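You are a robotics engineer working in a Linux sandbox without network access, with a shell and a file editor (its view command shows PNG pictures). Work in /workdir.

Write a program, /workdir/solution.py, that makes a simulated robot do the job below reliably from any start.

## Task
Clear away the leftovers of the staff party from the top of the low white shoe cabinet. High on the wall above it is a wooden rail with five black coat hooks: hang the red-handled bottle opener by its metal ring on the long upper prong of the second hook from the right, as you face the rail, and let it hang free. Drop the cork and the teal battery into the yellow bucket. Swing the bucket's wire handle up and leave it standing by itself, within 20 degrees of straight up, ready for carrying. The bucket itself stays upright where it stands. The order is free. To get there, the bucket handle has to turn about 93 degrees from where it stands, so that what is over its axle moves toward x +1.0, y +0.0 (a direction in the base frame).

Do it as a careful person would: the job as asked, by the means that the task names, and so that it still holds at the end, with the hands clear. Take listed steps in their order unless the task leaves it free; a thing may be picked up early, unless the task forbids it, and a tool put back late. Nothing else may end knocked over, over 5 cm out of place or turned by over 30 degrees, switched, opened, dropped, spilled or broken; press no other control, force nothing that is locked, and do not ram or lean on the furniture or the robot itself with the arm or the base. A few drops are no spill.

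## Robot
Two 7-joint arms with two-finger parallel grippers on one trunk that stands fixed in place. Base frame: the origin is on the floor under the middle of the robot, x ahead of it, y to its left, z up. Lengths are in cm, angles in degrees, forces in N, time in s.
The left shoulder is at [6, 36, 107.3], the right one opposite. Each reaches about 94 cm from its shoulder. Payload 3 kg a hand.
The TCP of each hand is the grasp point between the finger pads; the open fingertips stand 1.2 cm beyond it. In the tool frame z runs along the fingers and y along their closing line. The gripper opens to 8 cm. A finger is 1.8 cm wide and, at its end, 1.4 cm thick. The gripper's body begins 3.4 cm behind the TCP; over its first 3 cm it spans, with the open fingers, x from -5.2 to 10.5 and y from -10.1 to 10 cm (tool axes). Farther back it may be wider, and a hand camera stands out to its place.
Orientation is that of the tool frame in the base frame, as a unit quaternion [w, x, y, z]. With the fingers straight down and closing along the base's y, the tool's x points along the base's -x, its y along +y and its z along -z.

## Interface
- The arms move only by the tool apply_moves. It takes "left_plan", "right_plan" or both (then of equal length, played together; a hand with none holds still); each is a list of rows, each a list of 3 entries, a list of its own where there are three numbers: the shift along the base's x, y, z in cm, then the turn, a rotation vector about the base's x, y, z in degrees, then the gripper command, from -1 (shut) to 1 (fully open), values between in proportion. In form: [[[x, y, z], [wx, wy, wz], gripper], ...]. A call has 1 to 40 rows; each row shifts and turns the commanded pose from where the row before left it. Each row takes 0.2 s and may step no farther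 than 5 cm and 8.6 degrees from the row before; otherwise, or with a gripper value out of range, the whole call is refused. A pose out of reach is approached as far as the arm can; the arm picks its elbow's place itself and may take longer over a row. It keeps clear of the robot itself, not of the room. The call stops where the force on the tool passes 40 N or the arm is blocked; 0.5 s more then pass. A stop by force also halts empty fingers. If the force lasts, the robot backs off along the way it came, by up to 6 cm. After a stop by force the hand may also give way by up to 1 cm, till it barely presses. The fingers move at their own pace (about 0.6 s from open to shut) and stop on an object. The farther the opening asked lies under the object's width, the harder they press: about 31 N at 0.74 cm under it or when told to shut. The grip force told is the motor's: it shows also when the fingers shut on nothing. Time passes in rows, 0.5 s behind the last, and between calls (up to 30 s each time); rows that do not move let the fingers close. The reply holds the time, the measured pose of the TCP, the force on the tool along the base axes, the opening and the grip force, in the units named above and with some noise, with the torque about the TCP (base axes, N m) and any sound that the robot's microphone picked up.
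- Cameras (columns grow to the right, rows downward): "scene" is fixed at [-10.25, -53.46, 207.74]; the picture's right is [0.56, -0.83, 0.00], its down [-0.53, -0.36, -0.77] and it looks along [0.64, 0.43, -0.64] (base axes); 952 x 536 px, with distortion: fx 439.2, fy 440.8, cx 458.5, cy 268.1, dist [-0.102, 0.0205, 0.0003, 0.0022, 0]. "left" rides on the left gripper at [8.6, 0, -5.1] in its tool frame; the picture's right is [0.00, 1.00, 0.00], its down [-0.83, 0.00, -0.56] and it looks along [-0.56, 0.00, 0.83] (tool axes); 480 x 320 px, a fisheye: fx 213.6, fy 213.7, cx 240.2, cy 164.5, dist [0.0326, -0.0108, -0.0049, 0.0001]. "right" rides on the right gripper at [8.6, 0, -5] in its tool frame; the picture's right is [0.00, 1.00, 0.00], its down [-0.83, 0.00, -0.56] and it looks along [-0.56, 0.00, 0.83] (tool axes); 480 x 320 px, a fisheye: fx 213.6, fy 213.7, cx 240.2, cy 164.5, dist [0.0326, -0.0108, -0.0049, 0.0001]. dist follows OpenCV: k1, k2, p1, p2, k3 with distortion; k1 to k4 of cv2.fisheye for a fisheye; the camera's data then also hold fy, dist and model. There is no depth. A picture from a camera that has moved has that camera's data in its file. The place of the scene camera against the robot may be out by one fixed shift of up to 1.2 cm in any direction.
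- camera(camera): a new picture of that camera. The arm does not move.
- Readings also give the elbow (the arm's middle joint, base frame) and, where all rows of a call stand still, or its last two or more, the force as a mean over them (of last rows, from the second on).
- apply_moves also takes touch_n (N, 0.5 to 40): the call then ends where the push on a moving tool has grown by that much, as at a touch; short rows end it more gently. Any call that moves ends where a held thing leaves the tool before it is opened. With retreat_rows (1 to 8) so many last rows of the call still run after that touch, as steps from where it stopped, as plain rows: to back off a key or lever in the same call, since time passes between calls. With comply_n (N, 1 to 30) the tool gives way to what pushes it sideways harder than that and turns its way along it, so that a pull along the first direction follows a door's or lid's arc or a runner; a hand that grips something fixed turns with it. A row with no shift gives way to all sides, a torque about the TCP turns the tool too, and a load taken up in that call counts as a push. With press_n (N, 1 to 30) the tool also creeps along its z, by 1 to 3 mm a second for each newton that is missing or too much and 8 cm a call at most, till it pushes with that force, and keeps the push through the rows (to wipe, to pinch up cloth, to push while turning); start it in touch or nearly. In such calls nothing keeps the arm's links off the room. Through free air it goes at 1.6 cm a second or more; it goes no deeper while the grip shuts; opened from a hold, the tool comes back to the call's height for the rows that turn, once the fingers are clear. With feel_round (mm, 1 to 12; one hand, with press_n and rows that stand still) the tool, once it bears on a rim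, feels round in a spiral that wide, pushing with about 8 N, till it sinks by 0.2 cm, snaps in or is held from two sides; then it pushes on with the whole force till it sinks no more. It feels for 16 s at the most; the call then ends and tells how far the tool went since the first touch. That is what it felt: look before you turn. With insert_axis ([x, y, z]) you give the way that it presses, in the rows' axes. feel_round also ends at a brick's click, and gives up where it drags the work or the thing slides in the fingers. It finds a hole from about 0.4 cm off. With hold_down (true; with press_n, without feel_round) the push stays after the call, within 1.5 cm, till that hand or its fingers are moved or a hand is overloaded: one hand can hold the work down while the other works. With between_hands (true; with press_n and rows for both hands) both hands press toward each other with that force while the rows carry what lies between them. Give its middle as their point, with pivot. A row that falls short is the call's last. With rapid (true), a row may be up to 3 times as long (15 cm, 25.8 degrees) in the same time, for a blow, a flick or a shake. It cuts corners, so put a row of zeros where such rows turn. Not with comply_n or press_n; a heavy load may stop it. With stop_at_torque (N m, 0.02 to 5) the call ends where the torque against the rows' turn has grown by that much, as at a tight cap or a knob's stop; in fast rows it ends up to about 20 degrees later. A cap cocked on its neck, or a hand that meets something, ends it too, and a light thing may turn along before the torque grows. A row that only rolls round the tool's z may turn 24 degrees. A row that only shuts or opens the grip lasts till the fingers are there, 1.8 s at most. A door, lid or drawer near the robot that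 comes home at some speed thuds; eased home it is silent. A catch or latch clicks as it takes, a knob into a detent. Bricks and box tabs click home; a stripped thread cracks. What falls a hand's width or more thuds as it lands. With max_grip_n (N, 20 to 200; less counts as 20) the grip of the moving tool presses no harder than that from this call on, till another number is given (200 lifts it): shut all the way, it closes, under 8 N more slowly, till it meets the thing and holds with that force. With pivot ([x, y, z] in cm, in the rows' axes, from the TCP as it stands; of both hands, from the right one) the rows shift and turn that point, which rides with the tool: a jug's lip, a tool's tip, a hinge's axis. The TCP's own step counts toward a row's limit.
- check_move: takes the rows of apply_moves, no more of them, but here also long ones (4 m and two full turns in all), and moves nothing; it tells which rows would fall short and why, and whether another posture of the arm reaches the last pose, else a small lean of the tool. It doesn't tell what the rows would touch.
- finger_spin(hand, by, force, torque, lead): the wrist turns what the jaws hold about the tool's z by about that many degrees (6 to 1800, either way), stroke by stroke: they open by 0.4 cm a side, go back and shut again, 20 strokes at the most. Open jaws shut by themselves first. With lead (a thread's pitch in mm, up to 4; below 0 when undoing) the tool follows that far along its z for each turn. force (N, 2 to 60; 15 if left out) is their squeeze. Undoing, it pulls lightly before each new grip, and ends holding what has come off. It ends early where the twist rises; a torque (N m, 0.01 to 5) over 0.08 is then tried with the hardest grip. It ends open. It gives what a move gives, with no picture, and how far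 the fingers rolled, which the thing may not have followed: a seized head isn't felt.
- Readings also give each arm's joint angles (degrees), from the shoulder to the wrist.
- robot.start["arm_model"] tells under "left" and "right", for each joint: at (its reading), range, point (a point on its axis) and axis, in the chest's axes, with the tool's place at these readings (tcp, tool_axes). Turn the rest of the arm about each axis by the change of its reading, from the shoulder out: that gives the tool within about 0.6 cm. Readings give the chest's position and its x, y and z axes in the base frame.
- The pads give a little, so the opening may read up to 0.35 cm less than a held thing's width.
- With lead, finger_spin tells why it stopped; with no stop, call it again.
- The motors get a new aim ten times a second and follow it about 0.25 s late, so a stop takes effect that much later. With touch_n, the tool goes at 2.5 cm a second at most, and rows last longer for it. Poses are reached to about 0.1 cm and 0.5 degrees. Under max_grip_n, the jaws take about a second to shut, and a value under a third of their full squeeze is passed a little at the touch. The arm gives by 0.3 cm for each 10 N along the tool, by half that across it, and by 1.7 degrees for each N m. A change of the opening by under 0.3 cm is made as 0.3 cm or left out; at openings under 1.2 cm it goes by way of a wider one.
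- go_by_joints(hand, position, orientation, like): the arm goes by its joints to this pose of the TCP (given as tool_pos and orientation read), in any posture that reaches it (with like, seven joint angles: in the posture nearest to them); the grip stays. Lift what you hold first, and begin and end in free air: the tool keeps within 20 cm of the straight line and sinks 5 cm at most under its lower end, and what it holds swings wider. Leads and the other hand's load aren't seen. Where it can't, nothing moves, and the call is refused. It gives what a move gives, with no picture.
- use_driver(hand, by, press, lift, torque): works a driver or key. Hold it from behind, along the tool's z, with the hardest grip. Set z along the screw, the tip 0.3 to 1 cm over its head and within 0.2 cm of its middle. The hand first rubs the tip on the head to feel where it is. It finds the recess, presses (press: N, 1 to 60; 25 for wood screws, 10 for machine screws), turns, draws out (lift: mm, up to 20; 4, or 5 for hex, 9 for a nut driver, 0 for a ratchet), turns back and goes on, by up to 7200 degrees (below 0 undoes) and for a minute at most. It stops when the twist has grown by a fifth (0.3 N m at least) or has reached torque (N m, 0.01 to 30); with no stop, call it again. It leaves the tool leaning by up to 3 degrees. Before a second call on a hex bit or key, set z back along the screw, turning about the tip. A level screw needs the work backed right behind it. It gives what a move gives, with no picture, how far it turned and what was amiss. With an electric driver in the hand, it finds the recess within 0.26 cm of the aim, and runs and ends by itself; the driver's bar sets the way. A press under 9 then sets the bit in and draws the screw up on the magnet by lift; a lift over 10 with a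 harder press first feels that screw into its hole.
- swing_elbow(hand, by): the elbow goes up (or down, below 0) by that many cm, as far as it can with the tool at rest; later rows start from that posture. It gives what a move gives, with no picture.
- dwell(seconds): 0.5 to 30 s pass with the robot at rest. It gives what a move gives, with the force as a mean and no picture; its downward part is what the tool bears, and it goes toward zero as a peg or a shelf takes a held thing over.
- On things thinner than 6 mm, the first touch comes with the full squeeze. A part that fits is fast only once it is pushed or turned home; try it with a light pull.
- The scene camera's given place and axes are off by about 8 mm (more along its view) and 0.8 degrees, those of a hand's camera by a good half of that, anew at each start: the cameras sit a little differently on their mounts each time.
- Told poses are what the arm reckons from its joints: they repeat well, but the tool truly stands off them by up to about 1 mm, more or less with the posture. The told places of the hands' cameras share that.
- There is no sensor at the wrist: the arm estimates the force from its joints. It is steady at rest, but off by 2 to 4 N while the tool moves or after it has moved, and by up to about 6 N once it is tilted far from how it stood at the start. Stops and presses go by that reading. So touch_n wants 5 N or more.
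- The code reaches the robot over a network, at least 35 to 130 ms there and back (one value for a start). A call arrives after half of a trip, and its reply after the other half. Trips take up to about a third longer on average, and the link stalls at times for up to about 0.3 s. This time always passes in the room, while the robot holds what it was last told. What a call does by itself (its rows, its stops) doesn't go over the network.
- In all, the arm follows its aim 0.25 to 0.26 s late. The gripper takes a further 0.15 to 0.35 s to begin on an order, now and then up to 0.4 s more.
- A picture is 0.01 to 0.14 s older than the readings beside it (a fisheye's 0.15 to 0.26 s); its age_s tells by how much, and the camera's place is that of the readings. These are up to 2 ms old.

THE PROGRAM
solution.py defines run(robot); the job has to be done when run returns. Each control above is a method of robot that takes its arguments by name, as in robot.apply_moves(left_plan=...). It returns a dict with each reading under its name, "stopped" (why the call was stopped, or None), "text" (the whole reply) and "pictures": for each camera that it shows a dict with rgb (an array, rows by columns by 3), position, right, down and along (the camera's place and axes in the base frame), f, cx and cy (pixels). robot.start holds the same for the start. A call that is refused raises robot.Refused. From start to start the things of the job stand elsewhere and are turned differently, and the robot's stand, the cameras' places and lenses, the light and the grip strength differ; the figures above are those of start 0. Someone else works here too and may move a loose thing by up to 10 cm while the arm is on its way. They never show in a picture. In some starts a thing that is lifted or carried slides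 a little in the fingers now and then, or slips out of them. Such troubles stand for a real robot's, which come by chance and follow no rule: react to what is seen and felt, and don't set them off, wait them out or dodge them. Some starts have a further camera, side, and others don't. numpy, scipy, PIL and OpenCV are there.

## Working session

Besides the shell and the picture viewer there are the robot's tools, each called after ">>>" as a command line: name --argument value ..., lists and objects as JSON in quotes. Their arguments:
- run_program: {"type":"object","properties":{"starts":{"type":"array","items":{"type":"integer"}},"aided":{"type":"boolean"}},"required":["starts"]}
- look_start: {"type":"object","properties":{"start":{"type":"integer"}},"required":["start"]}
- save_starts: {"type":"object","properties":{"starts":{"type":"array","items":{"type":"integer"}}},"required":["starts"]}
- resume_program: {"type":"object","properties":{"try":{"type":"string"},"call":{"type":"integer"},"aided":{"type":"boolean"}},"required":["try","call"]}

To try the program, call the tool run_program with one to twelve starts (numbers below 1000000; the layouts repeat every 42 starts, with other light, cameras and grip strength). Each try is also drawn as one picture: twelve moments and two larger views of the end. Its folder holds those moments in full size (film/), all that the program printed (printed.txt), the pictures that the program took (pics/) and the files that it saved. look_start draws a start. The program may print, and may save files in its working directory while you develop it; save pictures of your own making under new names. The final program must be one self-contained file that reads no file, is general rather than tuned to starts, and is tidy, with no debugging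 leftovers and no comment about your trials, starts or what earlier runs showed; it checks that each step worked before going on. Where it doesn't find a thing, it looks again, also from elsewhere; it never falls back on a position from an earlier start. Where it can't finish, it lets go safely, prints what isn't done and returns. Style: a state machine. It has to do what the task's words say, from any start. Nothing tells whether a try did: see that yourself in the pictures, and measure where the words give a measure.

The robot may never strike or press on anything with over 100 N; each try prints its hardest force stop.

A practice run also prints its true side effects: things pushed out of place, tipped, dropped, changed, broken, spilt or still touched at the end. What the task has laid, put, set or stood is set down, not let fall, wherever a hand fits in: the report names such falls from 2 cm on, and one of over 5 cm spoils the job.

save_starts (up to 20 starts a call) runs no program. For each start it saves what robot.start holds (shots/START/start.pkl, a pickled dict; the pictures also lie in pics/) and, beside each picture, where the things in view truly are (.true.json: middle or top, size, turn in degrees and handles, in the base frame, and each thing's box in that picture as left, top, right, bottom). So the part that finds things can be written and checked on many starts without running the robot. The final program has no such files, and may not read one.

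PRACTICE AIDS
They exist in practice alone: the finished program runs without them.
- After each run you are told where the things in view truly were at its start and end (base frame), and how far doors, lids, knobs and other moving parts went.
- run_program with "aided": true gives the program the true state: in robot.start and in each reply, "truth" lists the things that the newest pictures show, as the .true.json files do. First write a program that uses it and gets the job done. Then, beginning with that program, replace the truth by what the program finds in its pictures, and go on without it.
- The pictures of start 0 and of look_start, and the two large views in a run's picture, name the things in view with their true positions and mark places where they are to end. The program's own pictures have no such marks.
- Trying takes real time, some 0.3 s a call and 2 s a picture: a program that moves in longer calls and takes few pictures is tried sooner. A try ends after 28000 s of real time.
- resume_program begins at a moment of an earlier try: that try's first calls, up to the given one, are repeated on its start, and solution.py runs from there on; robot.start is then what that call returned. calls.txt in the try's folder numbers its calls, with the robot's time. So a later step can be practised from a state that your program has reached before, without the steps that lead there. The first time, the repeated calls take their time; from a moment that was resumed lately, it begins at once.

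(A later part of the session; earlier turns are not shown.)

```bash
cd /workdir; cat src/c_room.py src/d_body.py
```

```text
# ---------------------------------------------------------------- room model

class Room:
    """The cabinet's place, as measured, and what the arms have to keep clear of."""

    # Boxes in the room frame: cabinet, its drawer handle, rail with hooks, key cabinet.
    BOXES = (((-30, -37.5, 0), (0, 37.5, TOP)), ((-35, -10, 30), (-30, 10, 47)),
             ((-8, -37, 158), (1, 37, 171)), ((-41, 67, 127), (-7, 80, 169)))
    FREE = ((-150, -61, 0), (WALL_GAP, 74, 220))
    # Boxes in the base frame: the robot's platform and mast.
    OWN = (((-21, -49, 0), (19, 49, 75)), ((-32, -10, 75), (-5, 10, 172)))

    def __init__(self, x, y, yaw):
        self.origin, self.yaw, self.axes = np.array([x, y, 0.0]), yaw, turn(UP, yaw)
        self.ahead, self.left = self.axes[:, 0], self.axes[:, 1]
        self.bucket = None              # middle of the bucket's foot
        self.bail_way = -self.ahead     # where the handle points when it lies level
        self.bail_angle = BAIL_REST     # from straight up, toward bail_way
        self.things = {}                # name -> Thing that lies on the cabinet

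    def local(self, points):
        return (points - self.origin) @ self.axes

    def place(self, local):
        return np.asarray(local, float) @ self.axes.T + self.origin

    def on_top(self, points, margin=0.0):
        u, v, _ = np.moveaxis(self.local(points), -1, 0)
        return (u < margin) & (u > -CABINET[0] - margin) & (np.abs(v) < CABINET[1] / 2 + margin)

    def bail_point(self, angle, radius=BAIL_RADIUS):
        a = np.radians(angle)[..., None]
        return self.bucket + BAIL_HEIGHT * UP + radius * (np.sin(a) * self.bail_way + np.cos(a) * UP)

    def distance(self, points, skip=()):
        """Distance from each point to the nearest obstacle; skip names what to leave out."""
        local = self.local(points)
        d = np.minimum(local - self.FREE[0], self.FREE[1] - local).min(-1)
        for box in self.BOXES:
            d = np.minimum(d, box_distance(local, *box))
        for box in self.OWN:
            d = np.minimum(d, box_distance(points, *box))
        for name, thing in self.things.items():
            if name not in skip:
                a, b, radius = thing.capsule()
                d = np.minimum(d, segment_distance(points, a, b) - radius)
        if self.bucket is None:
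            return d
        off = points - self.bucket
        r = np.hypot(off[..., 0], off[..., 1])
        foot, rim = np.array([FOOT_RADIUS, 0]), np.array([RIM_RADIUS - 0.4, RIM_HEIGHT - 0.4])
        d = np.minimum(d, segment_distance(np.stack([r, off[..., 2]], -1), foot, rim) - 0.45)
        if "hollow" not in skip:
            d = np.where(r < FOOT_RADIUS + (rim - foot)[0] * off[..., 2] / rim[1],
                         np.minimum(d, off[..., 2] - RIM_HEIGHT), d)
        if "bail" not in skip:
            off = off - BAIL_HEIGHT * UP
            out = unit(self.bail_point(self.bail_angle) - self.bail_point(0, 0))
            axle = np.cross(UP, self.bail_way)
            a, b, c = off @ out, off @ axle, off @ np.cross(out, axle)
            flat = np.where(a > 0, np.hypot(a, b) - BAIL_RADIUS, np.hypot(a, np.abs(b) - BAIL_RADIUS))
            d = np.minimum(d, np.hypot(flat, c) - np.where(np.abs(b) < 7, 1.2, 0.6))
        return d


class Thing:
    """A loose thing: the middle of its body and its axes (x along its length)."""

    def __init__(self, name, centre, axes):
        self.name, self.centre, self.axes = name, np.asarray(centre, float), axes
        self.along = axes[:, 0]

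    def capsule(self):
        radius, length = CYLINDERS.get(self.name, (1.7, 15.5))
        half = (length / 2 - 0.6 * radius) * self.along
        return self.centre - half, self.centre + half, radius


# ---------------------------------------------------------------- moving

class Trouble(Exception):
    """A step did not go as planned; the state machine decides what comes next."""


class Body:
    """Plans and makes the arms' moves, and keeps the newest readings."""

    def __init__(self, robot):
        self.robot, self.readings = robot, dict(robot.start)
        self.arms = {hand: Arm(robot.start, hand) for hand in HANDS}
        self.opening = {hand: self.width(hand) for hand in HANDS}      # as last ordered
        self.load = {hand: np.zeros((0, 4)) for hand in HANDS}         # balls, in tool axes
        self.room = None
        self.random = np.random.default_rng(1)

    def width(self, hand):
        return self.readings[hand + "_width"]

    def force(self, hand):
        return np.array(self.readings[hand + "_ft_force"])

    def joints(self, hand):
        return np.radians(self.readings[hand + "_joint angles"])

    def pose(self, hand):
        w, x, y, z = self.readings[hand + "_orientation"]
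        return np.array(self.readings[hand + "_tool_pos"]), Rotation.from_quat([x, y, z, w]).as_matrix()

    # -- planning

    def hand_clearance(self, hand, p, rot, opening=None, skip=()):
        """Clearance of the gripper and its load; fingers and load may pass a little nearer."""
        opening = self.width(hand) if opening is None else opening
        balls = np.vstack([self.load[hand], hand_balls(opening)])
        gap = self.room.distance(p[:, None] + balls[:, :3] @ rot.transpose(0, 2, 1), skip) - balls[:, 3]
        gap[:, :len(self.load[hand]) + FINGER_BALLS] += 0.35
        return gap.min(1)

    def arm_clearance(self, hand, q):
        """Clearance of the links from the room, and of links and gripper from the robot."""
        arm, other = self.arms[hand], self.arms[HANDS[hand == HANDS[0]]]
        own, radii = arm.bulk(q)
        theirs, their_radii = other.bulk(self.joints(HANDS[hand == HANDS[0]]))
        links = len(LINK_BALLS)
        gap = (self.room.distance(own[:, :links]) - radii[:links]).min(1)
        square = (np.sum(own ** 2, 2)[..., None] + np.sum(theirs[0] ** 2, 1) - 2 * own @ theirs[0].T)
        apart = np.sqrt(np.maximum(square, 0)) - radii[:, None] - their_radii
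        column = segment_distance(own[:, WRIST_BALL:], arm.shoulder + 8 * UP, arm.shoulder - 33 * UP)
        folded = np.minimum(162 - np.degrees(q[:, 3]), 145 - np.degrees(q[:, 5]))
        return np.min([gap, apart.min((1, 2)) - 2, (column - radii[WRIST_BALL:]).min(1) - 13, folded], 0)

    def clearance(self, hand, q, opening=None, skip=()):
        return np.minimum(self.hand_clearance(hand, *self.arms[hand].pose(q), opening, skip),
                          self.arm_clearance(hand, q))

    def rate(self, hand, p, rot, cost, opening=None, skip=(), need=0.6, want=2.5, keep=60):
        """Postures for the most promising of the poses: their indices, postures and costs."""
        arm = self.arms[hand]

        def tightness(gap):
            return 3 * np.maximum(0, (want - gap) / (want - need)) ** 2

        short = arm.shortfall(p, rot)
        cost = cost + np.maximum(0, 1 + short / 2.5) ** 2
        index = np.flatnonzero(short < 0)
        index = index[np.argsort(cost[index])[:2500]]
        if len(index):
            gap = self.hand_clearance(hand, p[index], rot[index], opening, skip)
            index, gap = index[gap > need], gap[gap > need]
            order = np.argsort(cost[index] + tightness(gap))
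            order = np.r_[order[:keep], self.random.permutation(order[keep:])[:keep]]
            index, gap = index[order], gap[order]
        if not len(index):
            return index, np.zeros((0, 7)), np.zeros(0)
        now = self.joints(hand)
        which, q = arm.postures(p[index], rot[index], now)
        if len(which):
            gap = np.minimum(gap[which], self.arm_clearance(hand, q) - 0.3)
            which, q, gap = which[gap > need], q[gap > need], gap[gap > need]
        if not len(which):
            return which, q, np.zeros(0)
        total = (cost[index[which]] + tightness(gap) + arm.awkwardness(q)
                 + 0.12 * np.linalg.norm(q - now, axis=1))
        order = np.argsort(total)
        return index[which[order]], q[order], total[order]

    def search(self, hand, make, low, high, check=None, count=5000, **rules):
        """The best pose of a family: make(values) gives positions, axes and costs.

        Draws values between low and high, then again round the best ones. check(p, rot, q)
        may turn a pose down. Returns (cost, values, p, rot, q), or None.
        """
        low, high = np.array(low, float), np.array(high, float)
        values = self.random.uniform(low, high, (count, len(low)))
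        found = []
        for spread in (0.12, 0.05, 0.0):
            p, rot, cost = make(values)
            index, q, total = self.rate(hand, p, rot, cost, **rules)
            found += [(t, values[i], p[i], rot[i], posture) for i, posture, t in zip(index, q, total)]
            if not found:
                values = self.random.uniform(low, high, (4 * count, len(low)))
                continue
            found.sort(key=lambda entry: entry[0])
            best = np.array([entry[1] for entry in found[:25]])
            values = best[self.random.integers(len(best), size=700)]
            values = np.clip(values + spread * (high - low) * self.random.normal(size=values.shape),
                             low, high)
        for entry in found[:10] + found[10:130:6]:
            if check is None or check(*entry[2:]):
                return entry
        return None

    def trace(self, hand, q, poses, opening=None, skip=(), need=0.4):
        """The posture after following the poses from q, or None if that is not clear."""
        arm, path = self.arms[hand], [q]
        for p, rot in poses:
            q, reached = arm.solve(p[None], rot[None], path[-1])
            if not reached[0] or np.abs(q[0] - path[-1]).max() > 0.6:
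                return None
            path.append(q[0])
        return path[-1] if self.clearance(hand, np.array(path[1:]), opening, skip).min() > need else None

    def route(self, hand, goal, skip=()):
        """Postures to pass on a clear way to the goal; a load stays over the cabinet if it can."""
        arm, start = self.arms[hand], self.joints(hand)
        ends = np.minimum(self.clearance(hand, np.array([start, goal]), skip=skip), 4.0) - 0.3

        def cost(stops):
            q = np.vstack([np.linspace(a, b, 2 + int(np.abs(b - a).max() / 0.045))
                           for a, b in zip(stops, stops[1:])])
            p, rot = arm.pose(q)
            way = np.r_[0, np.cumsum(np.linalg.norm(np.diff(arm.key(p, rot), axis=0), axis=1))]
            need = np.minimum(4.0, np.minimum(ends[0] + 0.1 * way, ends[1] + 0.1 * (way[-1] - way)))
            lack = max(0.0, np.max(need - self.clearance(hand, q, skip=skip)))
            astray = np.mean(~self.room.on_top(p, -4)) if len(self.load[hand]) else 0.0
            return lack, way[-1] * (1 + 1.5 * astray), astray

        best = [start, goal]
        lack, length, astray = cost(best)
        for attempt in range(400):
            if lack == 0 and (astray == 0 or attempt >= 50):
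                break
            if len(best) > 2 and attempt % 2:
                stops = np.array(best[1:-1]) + self.random.normal(0, 0.12, (len(best) - 2, 7))
            else:
                stops = np.linspace(start, goal, 3 + attempt // 60 % 3)[1:-1]
                stops += self.random.uniform(0, 0.8) * (arm.home - stops) * [0, 1, 1, 1, 1, 1, 0]
                stops += self.random.normal(0, self.random.uniform(0.05, 0.4), stops.shape)
            stops = [start, *np.clip(stops, arm.low + 0.05, arm.high - 0.05), goal]
            rating = cost(stops)
            if rating[:2] < (lack, length):
                best, (lack, length, astray) = stops, rating
        if lack > 0.2:
            raise Trouble("no clear way for the %s arm" % hand)
        return best

    # -- acting

    def call(self, control, **arguments):
        """Makes a call; returns why it was stopped, or None."""
        try:
            self.readings.update(control(**arguments))
        except self.robot.Refused as refusal:
            raise Trouble("a move was refused: %s" % refusal)
        return self.readings["stopped"]

    def travel(self, hand, goal, skip=()):
        """Takes the arm to a posture through free air, in short legs."""
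        stops = self.route(hand, goal, skip)
        for a, b in zip(stops, stops[1:]):
            legs = int(np.ceil(np.max(np.abs(b - a) / [0.6, 0.5, 0.6, 0.6, 0.9, 0.7, 1.3])))
            for q in np.linspace(a, b, legs + 1)[1:]:
                p, rot = self.arms[hand].pose(q)
                stopped = self.call(self.robot.go_by_joints, hand=hand, position=p[0].tolist(),
                                    orientation=np.roll(Rotation.from_matrix(rot[0]).as_quat(), 1).tolist(),
                                    like=np.degrees(q).tolist())
                if stopped:
                    raise Trouble(stopped)

    def glide(self, hand, poses, step=2.5, **options):
        """Moves the tool along straight lines through the poses; returns why it was stopped."""
        rows, (p, rot) = [], self.pose(hand)
        for to_p, to_rot in poses:
            shift, twist = to_p - p, Rotation.from_matrix(to_rot @ rot.T).as_rotvec(degrees=True)
            count = 1 + int(max(np.linalg.norm(shift) / step, np.linalg.norm(twist) / min(8, 3 * step)))
            rows += [[(shift / count).tolist(), (twist / count).tolist(), self.opening[hand] / 4 - 1]] * count
            p, rot = to_p, to_rot
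        for first in range(0, len(rows), 40):
            stopped = self.call(self.robot.apply_moves, **{hand + "_plan": rows[first:first + 40]}, **options)
            if stopped:
                return stopped
        return None

    def shift(self, hand, by, step=2.5, **options):
        p, rot = self.pose(hand)
        return self.glide(hand, [(p + by, rot)], step, **options)

    def grip(self, hand, opening):
        """Sets the fingers, waits for them and returns the opening that is read."""
        self.opening[hand] = float(np.clip(opening, 0, 8))
        row = [[0, 0, 0], [0, 0, 0], self.opening[hand] / 4 - 1]
        self.call(self.robot.apply_moves, **{hand + "_plan": [row] * 3})
        return self.width(hand)


def line(p, rot, by, step=2.5):
    """Poses along a straight shift from p."""
    count = max(1, int(np.ceil(np.linalg.norm(by) / step)))
    return [(p + by * (i + 1) / count, rot) for i in range(count)]
```

```bash
cd /workdir; cat src/e_see.py src/f_plans.py
```

```text
# ---------------------------------------------------------------- seeing

PAD_MIDDLE = np.array([0.0, 4.45, 0.3])     # of the dark pad of an open finger, in tool axes
AROUND = heading(np.arange(0, 360, 15.0))[:, :2]
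# The opener's red handle: radius along its length. The ring's opening is at RING.
HANDLE = ((-7.0, 0.5), (-6.3, 1.05), (-4.5, 1.15), (-2.0, 1.12), (1.7, 0.8))
RING = 5.3


class Picture:
    """A picture of a hand's fisheye camera, with the camera's mounting error taken out."""

    def __init__(self, data, mount=np.zeros(6), white=np.ones(3)):
        told = np.array([data["right"], data["down"], data["along"]])
        self.position = np.array(data["position"]) + mount[:3] @ told
        self.axes = Rotation.from_rotvec(mount[3:]).as_matrix() @ told
        self.focus, self.centre = np.array([data["f"], data["fy"]]), np.array([data["cx"], data["cy"]])
        self.bend = np.r_[np.asarray(data["dist"])[::-1], 1.0]
        self.rgb = cv2.GaussianBlur(data["rgb"].astype(np.float32), (0, 0), 0.7) / np.float32(white)
        self.grey = self.rgb.mean(2)
        rows, columns = np.indices(self.grey.shape)
        self.pixels = np.stack([columns, rows], -1).astype(float)
        self.inside = np.linalg.norm(self.pixels - self.centre, axis=2) < 228
        self.inside[[0, -1]] = False
        red, green, blue = np.log(np.moveaxis(self.rgb, 2, 0) + 4)
        self.red, self.blue = red - green, blue - green

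    def project(self, points):
        x = (np.asarray(points) - self.position) @ self.axes.T
        r = np.maximum(np.hypot(x[..., 0], x[..., 1]), 1e-9)
        angle = np.arctan2(r, x[..., 2])
        bent = angle * np.polyval(self.bend, np.minimum(angle, 1.3) ** 2)
        return self.centre + self.focus * x[..., :2] * (bent / r)[..., None]

    def ray(self, pixels):
        x = (np.asarray(pixels) - self.centre) / self.focus
        bent = angle = np.maximum(np.linalg.norm(x, axis=-1, keepdims=True), 1e-9)
        for _ in range(6):
            angle = bent / np.polyval(self.bend, angle ** 2)
        return np.concatenate([x * np.sin(angle) / bent, np.cos(angle)], -1) @ self.axes

    def at_height(self, pixels, z):
        ray = self.ray(pixels)
        return self.position + ray * (z - self.position[2]) / np.minimum(ray[..., 2:], -1e-3)

    def sample(self, image, points):
        """The image's values where the points show (0 outside the picture)."""
        where = self.project(points).astype(np.float32)
        flat = where.reshape(-1, where.shape[-2], 2)
        values = cv2.remap(image.astype(np.float32), flat[..., 0], flat[..., 1], cv2.INTER_LINEAR)
        return values.reshape(where.shape[:-1])

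    def mask(self, colour):
        red, blue = self.red, self.blue
        rule = {"bucket": lambda: (blue < -0.6) & (red > -0.1) & (red < -0.45 * blue),
                "battery": lambda: (red < -0.3) & (blue > -0.35),
                "opener": lambda: (red > 0.48) & (blue > -0.3 * red),
                "cork": lambda: (red > 0.1) & (blue < -0.16) & (blue < -0.45 * red) & (red > -0.3 * blue)}
        return rule[colour]() & self.inside


def disc(radius):
    return cv2.getStructuringElement(cv2.MORPH_ELLIPSE, (2 * radius + 1, 2 * radius + 1))


def grown(mask, radius):
    return cv2.dilate(mask.astype(np.uint8), disc(radius)) > 0


def blobs(mask, least, join=0):
    """The mask's connected parts, largest first; parts less than join pixels apart are one."""
    count, labels = cv2.connectedComponents((grown(mask, join) if join else mask).astype(np.uint8))
    sizes = np.bincount(labels[mask], minlength=count)
    return [mask & (labels == i) for i in np.argsort(-sizes)[:12] if i and sizes[i] >= least]


def white_of(data):
    """The camera's colour cast, from the brighter, paler pixels."""
    rgb = data["rgb"].reshape(-1, 3).astype(float)
    rgb = rgb[(rgb.sum(1) > np.median(rgb.sum(1))) & (rgb.min(1) > 0.45 * rgb.max(1)) & (rgb.max(1) < 250)]
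    return np.median(rgb / rgb.mean(1, keepdims=True), 0)


def find_pads(picture, expected):
    """The middles of the two dark finger pads, in pixels, or None."""
    found = []
    for guess in expected:
        near = np.linalg.norm(picture.pixels - guess, axis=2)
        dark, pale = np.median(picture.grey[near < 9]), np.percentile(picture.grey[near < 45], 55)
        mask = (picture.grey < dark + 0.4 * (pale - dark)) & (near < 48)
        mask = cv2.morphologyEx(mask.astype(np.uint8), cv2.MORPH_OPEN, disc(4)) > 0
        pads = [blob for blob in blobs(mask, 850) if blob.sum() < 1550]
        if not pads:
            return None
        found.append(picture.pixels[pads[0]].mean(0))
    return np.array(found)


def find_mount(data, p, rot):
    """How the camera sits on its hand (shift and turn), from the open fingers' pads, or None."""
    pads = p + (PAD_MIDDLE * [[1, -1, 1], [1, 1, 1]]) @ rot.T
    picture = Picture(data)
    seen = find_pads(picture, picture.project(pads))
    if seen is None:
        return None
    told, place = picture.axes, picture.position
    spread = np.r_[[0.3] * 3, [0.005] * 3]

    def misfit(scaled):
        mount = scaled * spread
        picture.position = place + mount[:3] @ told
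        picture.axes = Rotation.from_rotvec(mount[3:]).as_matrix() @ told
        return np.r_[(picture.project(pads) - seen).ravel() / 0.3, scaled]

    fit = least_squares(misfit, np.zeros(6))
    return fit.x * spread if fit.cost < 15 else None


def outline(picture, blob):
    """How far the blob extends in each direction, and where that is not the picture's edge."""
    pixels = picture.pixels[blob]
    reach = pixels @ AROUND.T
    ends = pixels[reach.argmax(0)].astype(int)
    return picture, reach.max(0) + 0.4, ~grown(~picture.inside, 2)[ends[:, 1], ends[:, 0]]


def fit_outline(outlines, shape, guess):
    """Fits shape(values), the points of a convex body, to outlines; gives values and misfit."""

    def misfit(values):
        points = shape(values[:-1])
        return np.concatenate([((picture.project(points) @ AROUND.T).max(0) + values[-1] - reach)[free]
                               for picture, reach, free in outlines] + [1.5 * values[-1:]])

    fit = least_squares(misfit, np.r_[guess, 0.0], loss="soft_l1", x_scale="jac", max_nfev=40)
    return fit.x[:-1], np.mean(np.abs(fit.fun))


def find_bucket(pictures):
    """The middle of the bucket's foot, or None."""
    cone = np.vstack([circle(FOOT_RADIUS, 0, 48), circle(RIM_RADIUS, RIM_HEIGHT - 1.0, 48),
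                      circle(RIM_RADIUS - 0.2, RIM_HEIGHT, 48)]) + TOP * UP
    seen = [(picture, blob) for picture in pictures for blob in blobs(picture.mask("bucket"), 900, 3)[:1]]
    if not seen:
        return None
    picture, blob = max(seen, key=lambda entry: entry[1].sum())
    guess = picture.at_height(picture.pixels[blob].mean(0), TOP + 0.7 * RIM_HEIGHT)[:2]
    place, misfit = fit_outline([outline(*entry) for entry in seen], lambda v: cone + np.r_[v, 0], guess)
    return np.r_[place, TOP] if misfit < 4 else None


def find_cabinet(pictures, bucket, known=None):
    """Fits the cabinet's top, on which the bucket stands, to the edges in the pictures."""
    cell, half = 0.25, 85
    ticks = np.arange(-half, half, cell)
    plane = bucket + np.stack([*np.meshgrid(ticks, ticks), np.zeros((len(ticks),) * 2)], -1)
    views = [(np.log(picture.sample(picture.grey, plane) + 8),
              picture.sample(picture.inside & ~grown(picture.mask("bucket"), 6), plane) > 0.99)
             for picture in pictures]
    depth, width = CABINET
    along, across = np.linspace(-width / 2 + 1, width / 2 - 1, 37), np.linspace(1 - depth, -1, 20)
    edge = np.array([(-depth, v, 1, 0) for v in along] + [(0, v, -1, 0) for v in along]
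                    + [(u, side * width / 2, 0, -side) for u in across for side in (-1, 1)])

    def scorer(blur):
        """Scores places (x, y, yaw) by how much brighter it is inside the edges than outside."""
        slopes = np.zeros((2, *plane.shape[:2]), np.float32)
        for view, valid in views:
            view, valid = cv2.GaussianBlur(view, (0, 0), blur / cell), ~grown(~valid, int(2 * blur / cell))
            slope = np.array(np.gradient(view, cell)[::-1]) * blur
            slopes += valid * slope / (np.linalg.norm(slope, axis=0) + 0.05)

        def score(places):
            axes = turn(UP, places[:, 2])[:, :2, :2].transpose(0, 2, 1)
            where = np.float32((edge[:, :2] @ axes + places[:, None, :2] - bucket[:2] + half) / cell)
            seen = [cv2.remap(s, where[..., 0], where[..., 1], cv2.INTER_LINEAR) for s in slopes]
            return np.sum(np.stack(seen, -1) * (edge[:, 2:] @ axes), -1).mean(1)

        return score

    if known is None:
        u, v, yaw = grid(np.arange(10, 21, 1.5), np.arange(-28, 29, 1.5), np.arange(-90, 91, 2)).T
        places = np.column_stack([(bucket + u[:, None] * heading(yaw) + v[:, None] * heading(yaw + 90))[:, :2], yaw])
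        best = places[scorer(1.0)(places).argmax()]
    else:
        best = np.r_[known.origin[:2], known.yaw]
    for blur in (0.7, 0.35):
        score = scorer(blur)
        fit = minimize(lambda place: -score(place[None])[0], best, method="Nelder-Mead",
                       options={"initial_simplex": best + np.vstack([np.zeros(3), 0.6 * np.eye(3)]), "xatol": 0.02})
        best = fit.x
    return Room(*best) if -fit.fun > 0.2 else None


def body_points(name):
    """Points on the coloured part of a thing, in its own axes."""
    if name == "opener":
        rings = HANDLE
    else:
        radius, length = CYLINDERS[name]
        rings = ((-length / 2, radius), (length / 2, radius))
    return np.vstack([np.roll(circle(radius, x, 20), 1, axis=1) for x, radius in rings])


def resting(name, standing, values):
    """The thing as it stands or lies on the cabinet at x, y (and yaw, if it lies)."""
    radius, length = CYLINDERS.get(name, (1.15, 0))
    if standing:
        return Thing(name, [*values[:2], TOP + length / 2], frame(np.array([1.0, 0, 0]), UP))
    return Thing(name, [*values[:2], TOP + radius], turn(UP, values[2]))


def thing_blob(picture, room, name):
    """The blob of the thing's colour on the cabinet whose size fits best, or None."""
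    radius, length = CYLINDERS.get(name, (1.0, 8.7))
    mask = picture.mask(name)
    if name == "cork":
        for bucket in blobs(picture.mask("bucket"), 2500, 3):
            hull = cv2.convexHull(np.int32(picture.pixels[bucket]))
            mask &= ~grown(cv2.fillConvexPoly(np.zeros(mask.shape, np.uint8), hull, 1), 3)
        mask = cv2.morphologyEx(mask.astype(np.uint8), cv2.MORPH_OPEN, disc(1)) > 0
    best, least = None, np.log(3.5)
    for blob in blobs(mask, 12, 1):
        place = picture.at_height(picture.pixels[blob].mean(0), TOP + 1.5)
        area = 2.2 * radius * length * (picture.focus[0] / np.linalg.norm(place - picture.position)) ** 2
        if room.on_top(place, 1.5) and abs(np.log(blob.sum() / area)) < least:
            best, least = blob, abs(np.log(blob.sum() / area))
    return best


def find_thing(pictures, room, name, expected=None):
    """The cork, battery or opener on the cabinet, or None; expected settles close calls."""
    seen = [(picture, thing_blob(picture, room, name)) for picture in pictures]
    seen = [(picture, blob, picture.at_height(picture.pixels[blob].mean(0), TOP + 1.5))
            for picture, blob in seen if blob is not None]
    if not seen:
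        return None
    middle = seen[-1][2]
    outlines = [outline(picture, blob) for picture, blob, place in seen if np.linalg.norm(place - middle) < 3]
    points = body_points(name)
    if name == "opener":
        starts = [(False, np.r_[(middle + 2.8 * heading(yaw))[:2], yaw]) for yaw in range(0, 360, 60)]
    else:
        starts = [(True, middle[:2])] + [(False, np.r_[middle[:2], yaw]) for yaw in (0, 60, 120)]
    fits = []
    for standing, guess in starts:
        def shape(values):
            thing = resting(name, standing, values)
            return thing.centre + points @ thing.axes.T

        values, misfit = fit_outline(outlines, shape, guess)
        thing = resting(name, standing, values)
        likely = standing if expected is None else thing.along @ expected.along > 0.8
        fits.append((misfit * (0.7 if likely else 1.0), misfit, thing))
    _, misfit, thing = min(fits, key=lambda fit: fit[0])
    return thing if misfit < 0.35 * seen[-1][0].focus[0] / np.linalg.norm(middle - seen[-1][0].position) + 0.6 else None


# ---------------------------------------------------------------- grasps

DOWN = np.diag([-1.0, 1.0, -1.0])       # fingers down, closing along y, camera toward -x
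GRASP_OPENING = 4.4


def tool_axes(yaw, lean, pitch):
    """Fingers down, camera toward yaw; pitch tips them that way, lean tilts their closing line."""
    return turn(UP, yaw + 180) @ turn([1, 0, 0], lean) @ turn([0, 1, 0], pitch) @ DOWN


def bearing(v):
    return np.degrees(np.arctan2(v[1], v[0]))


def cylinder_grasps(thing):
    """Family of grasps on the cork or the battery, standing or lying, with its value ranges."""
    radius, length = CYLINDERS[thing.name]
    standing = abs(thing.along[2]) > 0.7

    def make(values):
        yaw, lean, pitch, depth, short = values.T
        cost = (lean / 14) ** 2 + (pitch / 50) ** 2 + (short / 0.6) ** 2
        if standing:
            point = thing.centre + (length / 2 - depth)[:, None] * UP
            cost += np.maximum(0, 1.5 + radius * np.abs(np.radians(lean)) - depth) ** 2 * 1.5
        else:
            yaw = bearing(thing.along) + 180 * (yaw > 0)
            point = thing.centre + (depth - 1.2)[:, None] * thing.along
            cost += (depth - 1.2) ** 2
        rot = tool_axes(yaw, lean, pitch)
        return point - short[:, None] * rot[:, :, 2], rot, cost

    return make, (-180, -22, -65, 0.4, 0), (180, 22, 65, 2.0, 0.8)


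def opener_grasps(thing, ranges, weight):
    """Family of grasps on the opener's handle: flip, lean, pitch, place along it, height."""

    def make(values):
        flip, lean, pitch, along, lift = values.T
        rot = tool_axes(bearing(thing.along) + 180 * (flip > 0), lean, pitch)
        point = thing.centre + along[:, None] * thing.along + lift[:, None] * UP
        return point, rot, (lean / 10) ** 2 + (lift / 0.7) ** 2 + weight(pitch, along)

    return (make, *np.array(ranges).T)


def any_opener_grasp(thing):
    return opener_grasps(thing, [(-1, 1), (-15, 15), (-45, 45), (-4.5, 0.5), (0.2, 0.85)],
                         lambda pitch, along: (pitch / 35) ** 2 + ((along + 2) / 2.5) ** 2)


def hanging_grasp(thing):
    """The ring stands out ahead of the fingers, before the hand's camera."""
    return opener_grasps(thing, [(-1, -1), (-3, 3), (30, 38), (-4.6, -4.2), (0.55, 0.8)],
                         lambda pitch, along: ((pitch - 34) / 5) ** 2)
```

```bash
cd /workdir; for f in common aid fake tv feas mont s4; do echo "#### $f"; cat dev/$f.py; done
```

```text
#### common
import pickle,json,glob,numpy as np,os,cv2
from scipy.spatial.transform import Rotation as Rot
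def load(s):
    d=pickle.load(open(f'/workdir/shots/{s}/start.pkl','rb'))
    T={}
    for f in glob.glob(f'/workdir/shots/{s}/pics/*.true.json'):
        for t in json.load(open(f))['things']: T[t['name']]=t
    return d,T
def room(T):
    b=np.array(T['bucket']['centre']); a=np.radians(T['bucket']['yaw']+90)
    R=np.array([[np.cos(a),-np.sin(a),0],[np.sin(a),np.cos(a),0],[0,0,1]])
    return np.array([b[0],b[1],0]),R
def project(p,P):
    P=np.asarray(P,float); A=np.array([p['right'],p['down'],p['along']]); X=(P-np.array(p['position']))@A.T
    fy=p.get('fy',p['f']); m=p.get('model')
    if m=='fisheye':
        r=np.hypot(X[...,0],X[...,1]); th=np.arctan2(r,X[...,2]); k=p['dist']
        td=th*(1+k[0]*th**2+k[1]*th**4+k[2]*th**6+k[3]*th**8); s=td/np.maximum(r,1e-9)
        return np.stack([p['cx']+p['f']*X[...,0]*s,p['cy']+fy*X[...,1]*s],-1)
    x=X[...,0]/X[...,2]; y=X[...,1]/X[...,2]
    if m=='radial':
        k1,k2,p1,p2,k3=p['dist']; r2=x*x+y*y; c=1+k1*r2+k2*r2**2+k3*r2**3
        x,y=x*c+2*p1*x*y+p2*(r2+2*x*x),y*c+p1*(r2+2*y*y)+2*p2*x*y
    return np.stack([p['cx']+p['f']*x,p['cy']+fy*y],-1)
def ray(p,uv):
    uv=np.asarray(uv,float); fy=p.get('fy',p['f']); m=p.get('model')
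    x=(uv[...,0]-p['cx'])/p['f']; y=(uv[...,1]-p['cy'])/fy
    if m=='fisheye':
        td=np.hypot(x,y); th=td.copy(); k=p['dist']
        for _ in range(12): th=td/(1+k[0]*th**2+k[1]*th**4+k[2]*th**6+k[3]*th**8)
        s=np.sin(th)/np.maximum(td,1e-9); d=np.stack([x*s,y*s,np.cos(th)],-1)
    else:
        if m=='radial':
            k1,k2,p1,p2,k3=p['dist']; x0,y0=x,y
            for _ in range(20):
                r2=x*x+y*y; c=1+k1*r2+k2*r2**2+k3*r2**3
                x,y=(x0-2*p1*x*y-p2*(r2+2*x*x))/c,(y0-p1*(r2+2*y*y)-2*p2*x*y)/c
        d=np.stack([x,y,np.ones_like(x)],-1); d/=np.linalg.norm(d,axis=-1,keepdims=True)
    return d@np.array([p['right'],p['down'],p['along']])
def loadpic(path):
    p=json.load(open(path.replace('.png','.json'))); p['rgb']=cv2.imread(path)[...,::-1].copy(); return p
def ortho(p,o,ex,ey,xr,yr,res):
    xs=np.arange(xr[0],xr[1],res); ys=np.arange(yr[0],yr[1],res)
    P=np.array(o)+xs[None,:,None]*np.array(ex)+ys[:,None,None]*np.array(ey)
    uv=project(p,P).astype(np.float32)
    return cv2.remap(p['rgb'],uv[...,0],uv[...,1],cv2.INTER_CUBIC)
#### aid

np.set_printoptions(precision=2,suppress=True,linewidth=200)
def truth(b,reply=None):
    r=reply or b.robot.start
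    t=r['truth']; t=t['things'] if isinstance(t,dict) and 'things' in t else t
    return {x['name']:x for x in t}
def truth_room(T):
    c=np.array(T['bucket']['centre'])*[1,1,0]; yaw=T['bucket']['yaw']+90; o=c+turn(UP,yaw)@[14,-15.5,0]
    r=Room(o[0],o[1],yaw); r.bucket=c+[0,0,50]
    for n in('cork','battery'):
        if n in T: r.things[n]=Thing(n,T[n]['centre'],frame(np.array([1.,0,0]),UP))
    t=T['bottle opener']; r.things['opener']=Thing('opener',t['centre'],turn(UP,t['yaw']))
    return r
def say(b,h,tag=''):
    p,R=b.pose(h); print(tag,'t',b.readings['clock'],'p',p,'loc',b.room.local(p),'z',R[:,2],'F',b.force(h),'w',b.width(h),'q',np.degrees(b.joints(h)).round(),b.readings['stopped'])
def snap(b,c,names=()):
    r=b.robot.camera(camera=c); T=truth(b,r)
    for n in names:
        if n in T: print('   TRUTH',n,{k:v for k,v in T[n].items() if k in('centre','yaw','tilt','now','size','foot_top_z')})
    return T
DOWN=np.diag([-1.,1,-1])
def goto(b,h,p,R,skip=()):
    i,q,c=b.rate(h,np.array([p],float),np.array([R]),np.zeros(1),skip=skip); b.travel(h,q[0],skip)
#### fake
import sys; sys.path.insert(0,'/workdir/dev')
from common import *
class Fake:
    class Refused(Exception): pass
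    def __init__(s,n,ns):
        d,T=load(n); s.start=d; d['truth']=list(T.values()); s.ns=ns; s.arms={h:ns['Arm'](d,h) for h in('left','right')}
        s.q={h:a.home.copy() for h,a in s.arms.items()}; s.w={'left':8.,'right':8.}; s.t=0; s.stop=None
    def reply(s):
        r={'stopped':s.stop,'clock':round(s.t,1),'truth':s.start['truth'],'pictures':s.start['pictures'],'text':''}; s.stop=None
        for h,a in s.arms.items():
            p,R=a.pose(s.q[h]); r[h+'_tool_pos']=p[0].tolist(); r[h+'_orientation']=np.roll(Rot.from_matrix(R[0]).as_quat(),1).tolist()
            r[h+'_joint angles']=np.degrees(s.q[h]).tolist(); r[h+'_width']=s.w[h]; r[h+'_ft_force']=[0,0,0]
        return r
    def go_by_joints(s,hand,position,orientation,like):
        s.t+=0.8+np.abs(np.radians(like)-s.q[hand]).max(); s.q[hand]=np.radians(like); return s.reply()
    def apply_moves(s,left_plan=None,right_plan=None,**k):
        for h,plan in(('left',left_plan),('right',right_plan)):
            if plan is None: continue
            a=s.arms[h]; p,R=a.pose(s.q[h]); p=p[0];R=R[0]
            for d,w,g in plan:
                assert np.linalg.norm(d)<=5 and np.linalg.norm(w)<=8.6 and abs(g)<=1
                p=p+d; R=Rot.from_rotvec(w,degrees=True).as_matrix()@R; q,ok=a.solve(p[None],R[None],s.q[h]); s.q[h]=q[0]; s.w[h]=(g+1)*4; s.t+=0.2
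        s.t+=0.5; return s.reply()
    def camera(s,camera): return s.reply()
    def dwell(s,seconds): return s.reply()
if __name__=='__main__':
    ns={}; exec(open('/workdir/solution.py').read(),ns); ns['run'](Fake(int(sys.argv[1]),ns))
#### tv
import sys,time; sys.path.insert(0,'dev')
from fake import *
exec(''.join(open(f'src/{n}.py').read() for n in('a_head','b_arm','c_room','d_body','e_see','f_plans'))+open('dev/aid.py').read())
def toolpose(d,h):
    w,x,y,z=d[h+'_orientation']; return np.array(d[h+'_tool_pos']),Rotation.from_quat([x,y,z,w]).as_matrix()
if __name__=='__main__':
    S=[];A=[]
    for s in range(46):
        d,T=load(s)
        for h in HANDS:
            p,R=toolpose(d,h); pic=Picture(d['pictures'][h]); pads=p+(PAD_MIDDLE*[[1,-1,1],[1,1,1]])@R.T
            seen=find_pads(pic,pic.project(pads))
            if seen is None: print('no pads',s,h); continue
            S.append(seen); A.append(np.r_[(pic.position-p)@R,(pic.axes@R).ravel()])
    S=np.array(S);A=np.array(A); print(S.mean(0),S.std(0),pic.project(pads)); print(A.mean(0).round(3).tolist(),A.std(0).round(3).tolist())
    print('sep',np.diff(S,axis=1).mean(0),np.diff(S,axis=1).std(0))
    cam=A.mean(0)[:3]; ax=A.mean(0)[3:].reshape(3,3)
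    for r in pic.ray(S.mean(0))@pic.axes.T@ax:
        for y in(4.3,4.45,4.6): print(cam+r*(np.sign(r[1])*y-cam[1])/r[1])
#### feas
import sys,time; sys.path.insert(0,'dev')
from fake import *
exec(''.join(open(f'src/{n}.py').read() for n in('a_head','b_arm','c_room','d_body','f_plans'))+open('dev/aid.py').read())
np.set_printoptions(precision=1)
for s in map(int,sys.argv[1:]):
    b=Body(Fake(s,globals())); b.room=r=truth_room(truth(b)); out=''; t0=time.time()
    for n in list(r.things):
        t=r.things[n]
        fams=[(n,cylinder_grasps(t))] if n!='opener' else [('hang',hanging_grasp(t)),('any',any_opener_grasp(t))]
        for tag,f in fams:
            res=[]
            for h in HANDS:
                chk=lambda p,R,q:b.trace(h,q,line(p,R,-7*R[:,2]),GRASP_OPENING,(n,)) is not None
                e=b.search(h,*f,check=chk,opening=GRASP_OPENING,skip=(n,))
                if e: res.append((e[0],h,e[1],np.degrees(e[4]).round(),b.clearance(h,e[4][None],GRASP_OPENING,(n,))[0]))
            res.sort(key=lambda v:v[0])
            out+=f' {tag}:'+('%.1f%s'%(res[0][0],res[0][1][0]) if res else 'NONE')
            if res and res[0][0]>7: out+=f' {res[0][2]} {res[0][3]} c{res[0][4]:.1f}'
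            if res: break
        del r.things[n]
    print(s,out,'%.0fs'%(time.time()-t0),flush=True)
#### mont
import sys,cv2,numpy as np
def mont(files,out,cols=3,w=None):
    ims=[cv2.imread(f) if isinstance(f,str) else f for f in files]
    if w: ims=[cv2.resize(i,(w,int(i.shape[0]*w/i.shape[1])),interpolation=cv2.INTER_AREA if w<i.shape[1] else cv2.INTER_CUBIC) for i in ims]
    H=max(i.shape[0] for i in ims);W=max(i.shape[1] for i in ims)
    rows=(len(ims)+cols-1)//cols
    M=np.zeros((rows*H,cols*W,3),np.uint8)
    for k,i in enumerate(ims):
        M[(k//cols)*H:(k//cols)*H+i.shape[0],(k%cols)*W:(k%cols)*W+i.shape[1]]=i
    cv2.imwrite(out,M)
if __name__=='__main__':
    mont(sys.argv[4:],sys.argv[1],int(sys.argv[2]),int(sys.argv[3]) or None)
#### s4
import sys; sys.path.insert(0,'dev')
from common import *
from mont import mont
def grid(m,xr,yr,res,st=1):
    m=np.clip(m.astype(float)*1.7,0,255).astype(np.uint8)[...,::-1].copy(); o=m.copy()
    for x in np.arange(np.ceil(xr[0]),xr[1],st): cv2.line(o,(int((x-xr[0])/res),0),(int((x-xr[0])/res),2000),(0,200,0),1); cv2.putText(m,'%g'%x,(int((x-xr[0])/res),12),0,0.4,(0,255,255))
    for y in np.arange(np.ceil(yr[0]),yr[1],st): cv2.line(o,(0,int((y-yr[0])/res)),(2000,int((y-yr[0])/res)),(0,200,0),1); cv2.putText(m,'%g'%y,(0,int((y-yr[0])/res)),0,0.4,(0,255,255))
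    return cv2.addWeighted(m,0.75,o,0.25,0)
if __name__=='__main__':
    P=lambda n:loadpic(f'runs/004_start0/pics/{n:03d}_right.png')
    ims=[]
    for n in (10,13):
        xr,yr=(2,17),(-174,-156); ims.append(grid(ortho(P(n),[70,-24,0],[1,0,0],[0,0,-1],xr,yr,0.03),xr,yr,0.03))
    xr,yr=(-8,8),(-174,-156); ims.append(grid(ortho(P(8),[83,-24,0],[0,-1,0],[0,0,-1],xr,yr,0.03),xr,yr,0.03))
    a=np.radians(-122); e=np.array([np.cos(a),np.sin(a),0]); f=np.array([e[1],-e[0],0])
    xr,yr=(-8,8),(-4,4)
    o=[grid(ortho(P(n),[60.4,-31.4,z],e,f,xr,yr,0.03),xr,yr,0.03) for n,z in((34,51.1),(32,51.1))]
    ims.append(np.vstack(o))
    xr,yr=(-16,16),(-150,-115)
    ims.append(grid(ortho(P(19),[52,22,0],[-1,0,0],[0,0,-1],xr,yr,0.06),xr,yr,0.06,2))
    ims.append(grid(ortho(P(22),[52,22,0],[-1,0,0],[0,0,-1],xr,yr,0.06),xr,yr,0.06,2))
    mont(ims,'/tmp/m.png',3)
```

```bash
cd /workdir; ls runs/*/pics | head -150 | tr '\n' ' '; tail -n +1 solution.py | tail -70
```

```text
runs/004_start0/pics: 000_left.json 000_left.png 000_right.json 000_right.png 000_scene.json 000_scene.png 003_right.json 003_right.png 006_right.json 006_right.png 008_right.json 008_right.png 010_right.json 010_right.png 013_right.json 013_right.png 019_right.json 019_right.png 022_right.json 022_right.png 024_right.json 024_right.png 030_right.json 030_right.png 032_right.json 032_right.png 034_right.json 034_right.png 038_right.json 038_right.png 040_right.json 040_right.png  runs/005_start38/pics: 000_left.json 000_left.png 000_right.json 000_right.png 000_scene.json 000_scene.png 017_scene.json 017_scene.png  runs/006_start11/pics: 000_left.json 000_left.png 000_right.json 000_right.png 000_scene.json 000_scene.png  runs/007_start11/pics: 000_left.json 000_left.png 000_right.json 000_right.png 000_scene.json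 000_scene.png 021_right.json 021_right.png 023_right.json 023_right.png 025_right.json 025_right.png 028_right.json 028_right.png 032_right.json 032_right.png 034_right.json 034_right.png 036_right.json 036_right.png 039_right.json 039_right.png 043_right.json 043_right.png 045_right.json 045_right.png 047_right.json 047_right.png 050_right.json 050_right.png 060_right.json 060_right.png 062_right.json 062_right.png 064_right.json 064_right.png 067_right.json 067_right.png 069_right.json 069_right.png 072_right.json 072_right.png                 return stopped
        return None

    def shift(self, hand, by, step=2.5, **options):
        p, rot = self.pose(hand)
        return self.glide(hand, [(p + by, rot)], step, **options)

    def grip(self, hand, opening):
        """Sets the fingers, waits for them and returns the opening that is read."""
        self.opening[hand] = float(np.clip(opening, 0, 8))
        row = [[0, 0, 0], [0, 0, 0], self.opening[hand] / 4 - 1]
        self.call(self.robot.apply_moves, **{hand + "_plan": [row] * 3})
        return self.width(hand)


def line(p, rot, by, step=2.5):
    """Poses along a straight shift from p."""
    count = max(1, int(np.ceil(np.linalg.norm(by) / step)))
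    return [(p + by * (i + 1) / count, rot) for i in range(count)]



np.set_printoptions(precision=2,suppress=True,linewidth=200)
def truth(b,reply=None):
    r=reply or b.robot.start
    t=r['truth']; t=t['things'] if isinstance(t,dict) and 'things' in t else t
    return {x['name']:x for x in t}
def truth_room(T):
    c=np.array(T['bucket']['centre'])*[1,1,0]; yaw=T['bucket']['yaw']+90; o=c+turn(UP,yaw)@[14,-15.5,0]
    r=Room(o[0],o[1],yaw); r.bucket=c+[0,0,50]
    for n in('cork','battery'):
        if n in T: r.things[n]=Thing(n,T[n]['centre'],frame(np.array([1.,0,0]),UP))
    t=T['bottle opener']; r.things['opener']=Thing('opener',t['centre'],turn(UP,t['yaw']))
    return r
def say(b,h,tag=''):
    p,R=b.pose(h); print(tag,'t',b.readings['clock'],'p',p,'loc',b.room.local(p),'z',R[:,2],'F',b.force(h),'w',b.width(h),'q',np.degrees(b.joints(h)).round(),b.readings['stopped'])
def snap(b,c,names=()):
    r=b.robot.camera(camera=c); T=truth(b,r)
    for n in names:
        if n in T: print('   TRUTH',n,{k:v for k,v in T[n].items() if k in('centre','yaw','tilt','now','size','foot_top_z')})
    return T
DOWN=np.diag([-1.,1,-1])
def goto(b,h,p,R,skip=()):
    i,q,c=b.rate(h,np.array([p],float),np.array([R]),np.zeros(1),skip=skip); b.travel(h,q[0],skip)
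def run(robot):
    b=Body(robot); b.room=r=truth_room(truth(b)); h='right'
    b.grip(h,0); say(b,h)
    # wall touch
    R=frame([1,0,-0.2],-UP); goto(b,h,[78,-45,125],R); say(b,h)
    b.shift(h,np.array([9.,0,0]),0.4,touch_n=6); say(b,h,'wall'); b.shift(h,np.array([-6.,0,0]))
    goto(b,h,[58,-44,58],DOWN); b.shift(h,-9*UP,0.4,touch_n=6); say(b,h,'table'); b.shift(h,8*UP)
    # press on opener and drag
    o=r.things['opener']; c=o.centre-3*o.along; R=turn([0,1,0],-24)@DOWN
    goto(b,h,c+8*UP-R@[0.9,0,1.2]+0.3*r.ahead,R); b.shift(h,-9*UP,0.4,touch_n=7); say(b,h,'opener'); snap(b,h,['bottle opener'])
    for k in range(2): b.shift(h,-2*r.ahead,0.5); say(b,h,'drag'); snap(b,h,['bottle opener'])
    b.shift(h,8*UP); snap(b,h,['bottle opener'])
    for n in('cork','battery'):
        t=r.things[n]; R=DOWN
        goto(b,h,t.centre+8*UP,R); b.shift(h,-7*UP,0.3,touch_n=6); say(b,h,n); snap(b,h,[n])
        for k in range(2): b.shift(h,-1.5*r.ahead,0.3); say(b,h,'drag'); snap(b,h,[n])
        b.shift(h,8*UP); snap(b,h,[n])
    # handle: push from below
    R=frame([1,0,0],-UP); g=r.bail_point(93.)
    b.grip(h,0)
    def make(v): return np.tile(g+[-6,0,-3],(len(v),1)), turn(UP,v[:,0])@turn([0,1,0],v[:,1])@turn([1,0,0],v[:,2])@R, (v[:,0]/20)**2+(v[:,1]/20)**2
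    e=b.search(h,make,[-20,-5,-180],[20,30,180]); print(e[1],np.degrees(e[4])); b.travel(h,e[4]); R=e[3]; snap(b,h,['bucket handle'])
    b.glide(h,[(g+[-0.6,0,-3],R)],1); say(b,h); snap(b,h,['bucket handle','bucket'])
    for dz in(3,3):
        b.shift(h,dz*UP,0.7); say(b,h); snap(b,h,['bucket handle','bucket'])
    b.shift(h,np.array([-3.,0,-1]),1); snap(b,h,['bucket handle','bucket']); robot.dwell(seconds=5); snap(b,h,['bucket handle','bucket'])
```

View /workdir/start0/pics/000_scene.png

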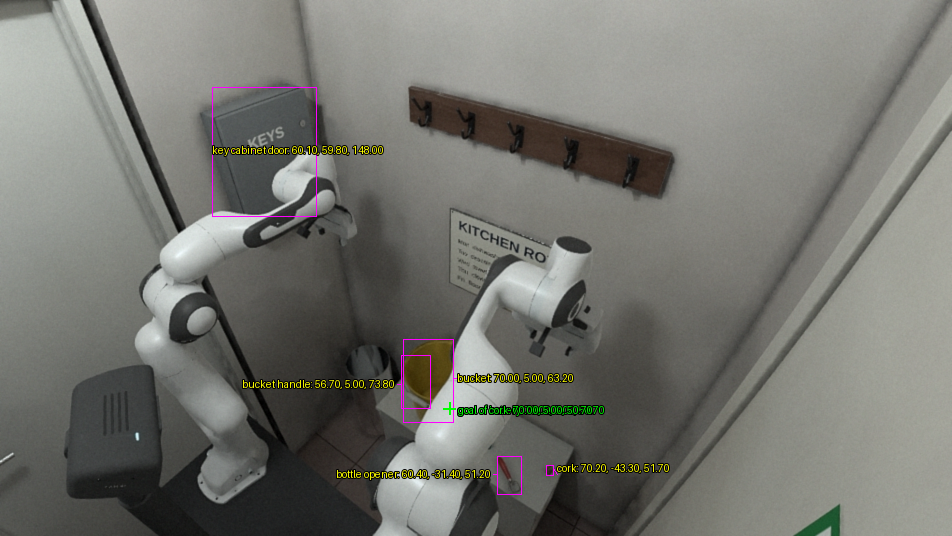

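```bash
cd /workdir; export OMP_NUM_THREADS=1 OPENBLAS_NUM_THREADS=1; sed -i 's/PAD_MIDDLE = np.array(\[0.0, 4.45, 0.3\]) /PAD_MIDDLE = np.array([0.15, 4.45, 0.25])/' src/e_see.py; grep PAD_MIDDLE src/e_see.py | head -1; ls shots/4/pics; python3 dev/mont.py /tmp/m.png 3 0 shots/4/pics/*left.png shots/9/pics/*left.png shots/14/pics/*right.png shots/14/pics/*left.png shots/15/pics/*right.png shots/17/pics/*left.png shots/26/pics/*right.png shots/42/pics/*left.png shots/45/pics/*left.png
```

```text
PAD_MIDDLE = np.array([0.15, 4.45, 0.25])    # of the dark pad of an open finger, in tool axes
000_left.json
000_left.png
000_left.true.json
000_right.json
000_right.png
000_right.true.json
000_scene.json
000_scene.png
000_scene.true.json
000_side.json
000_side.png
000_side.true.json
```

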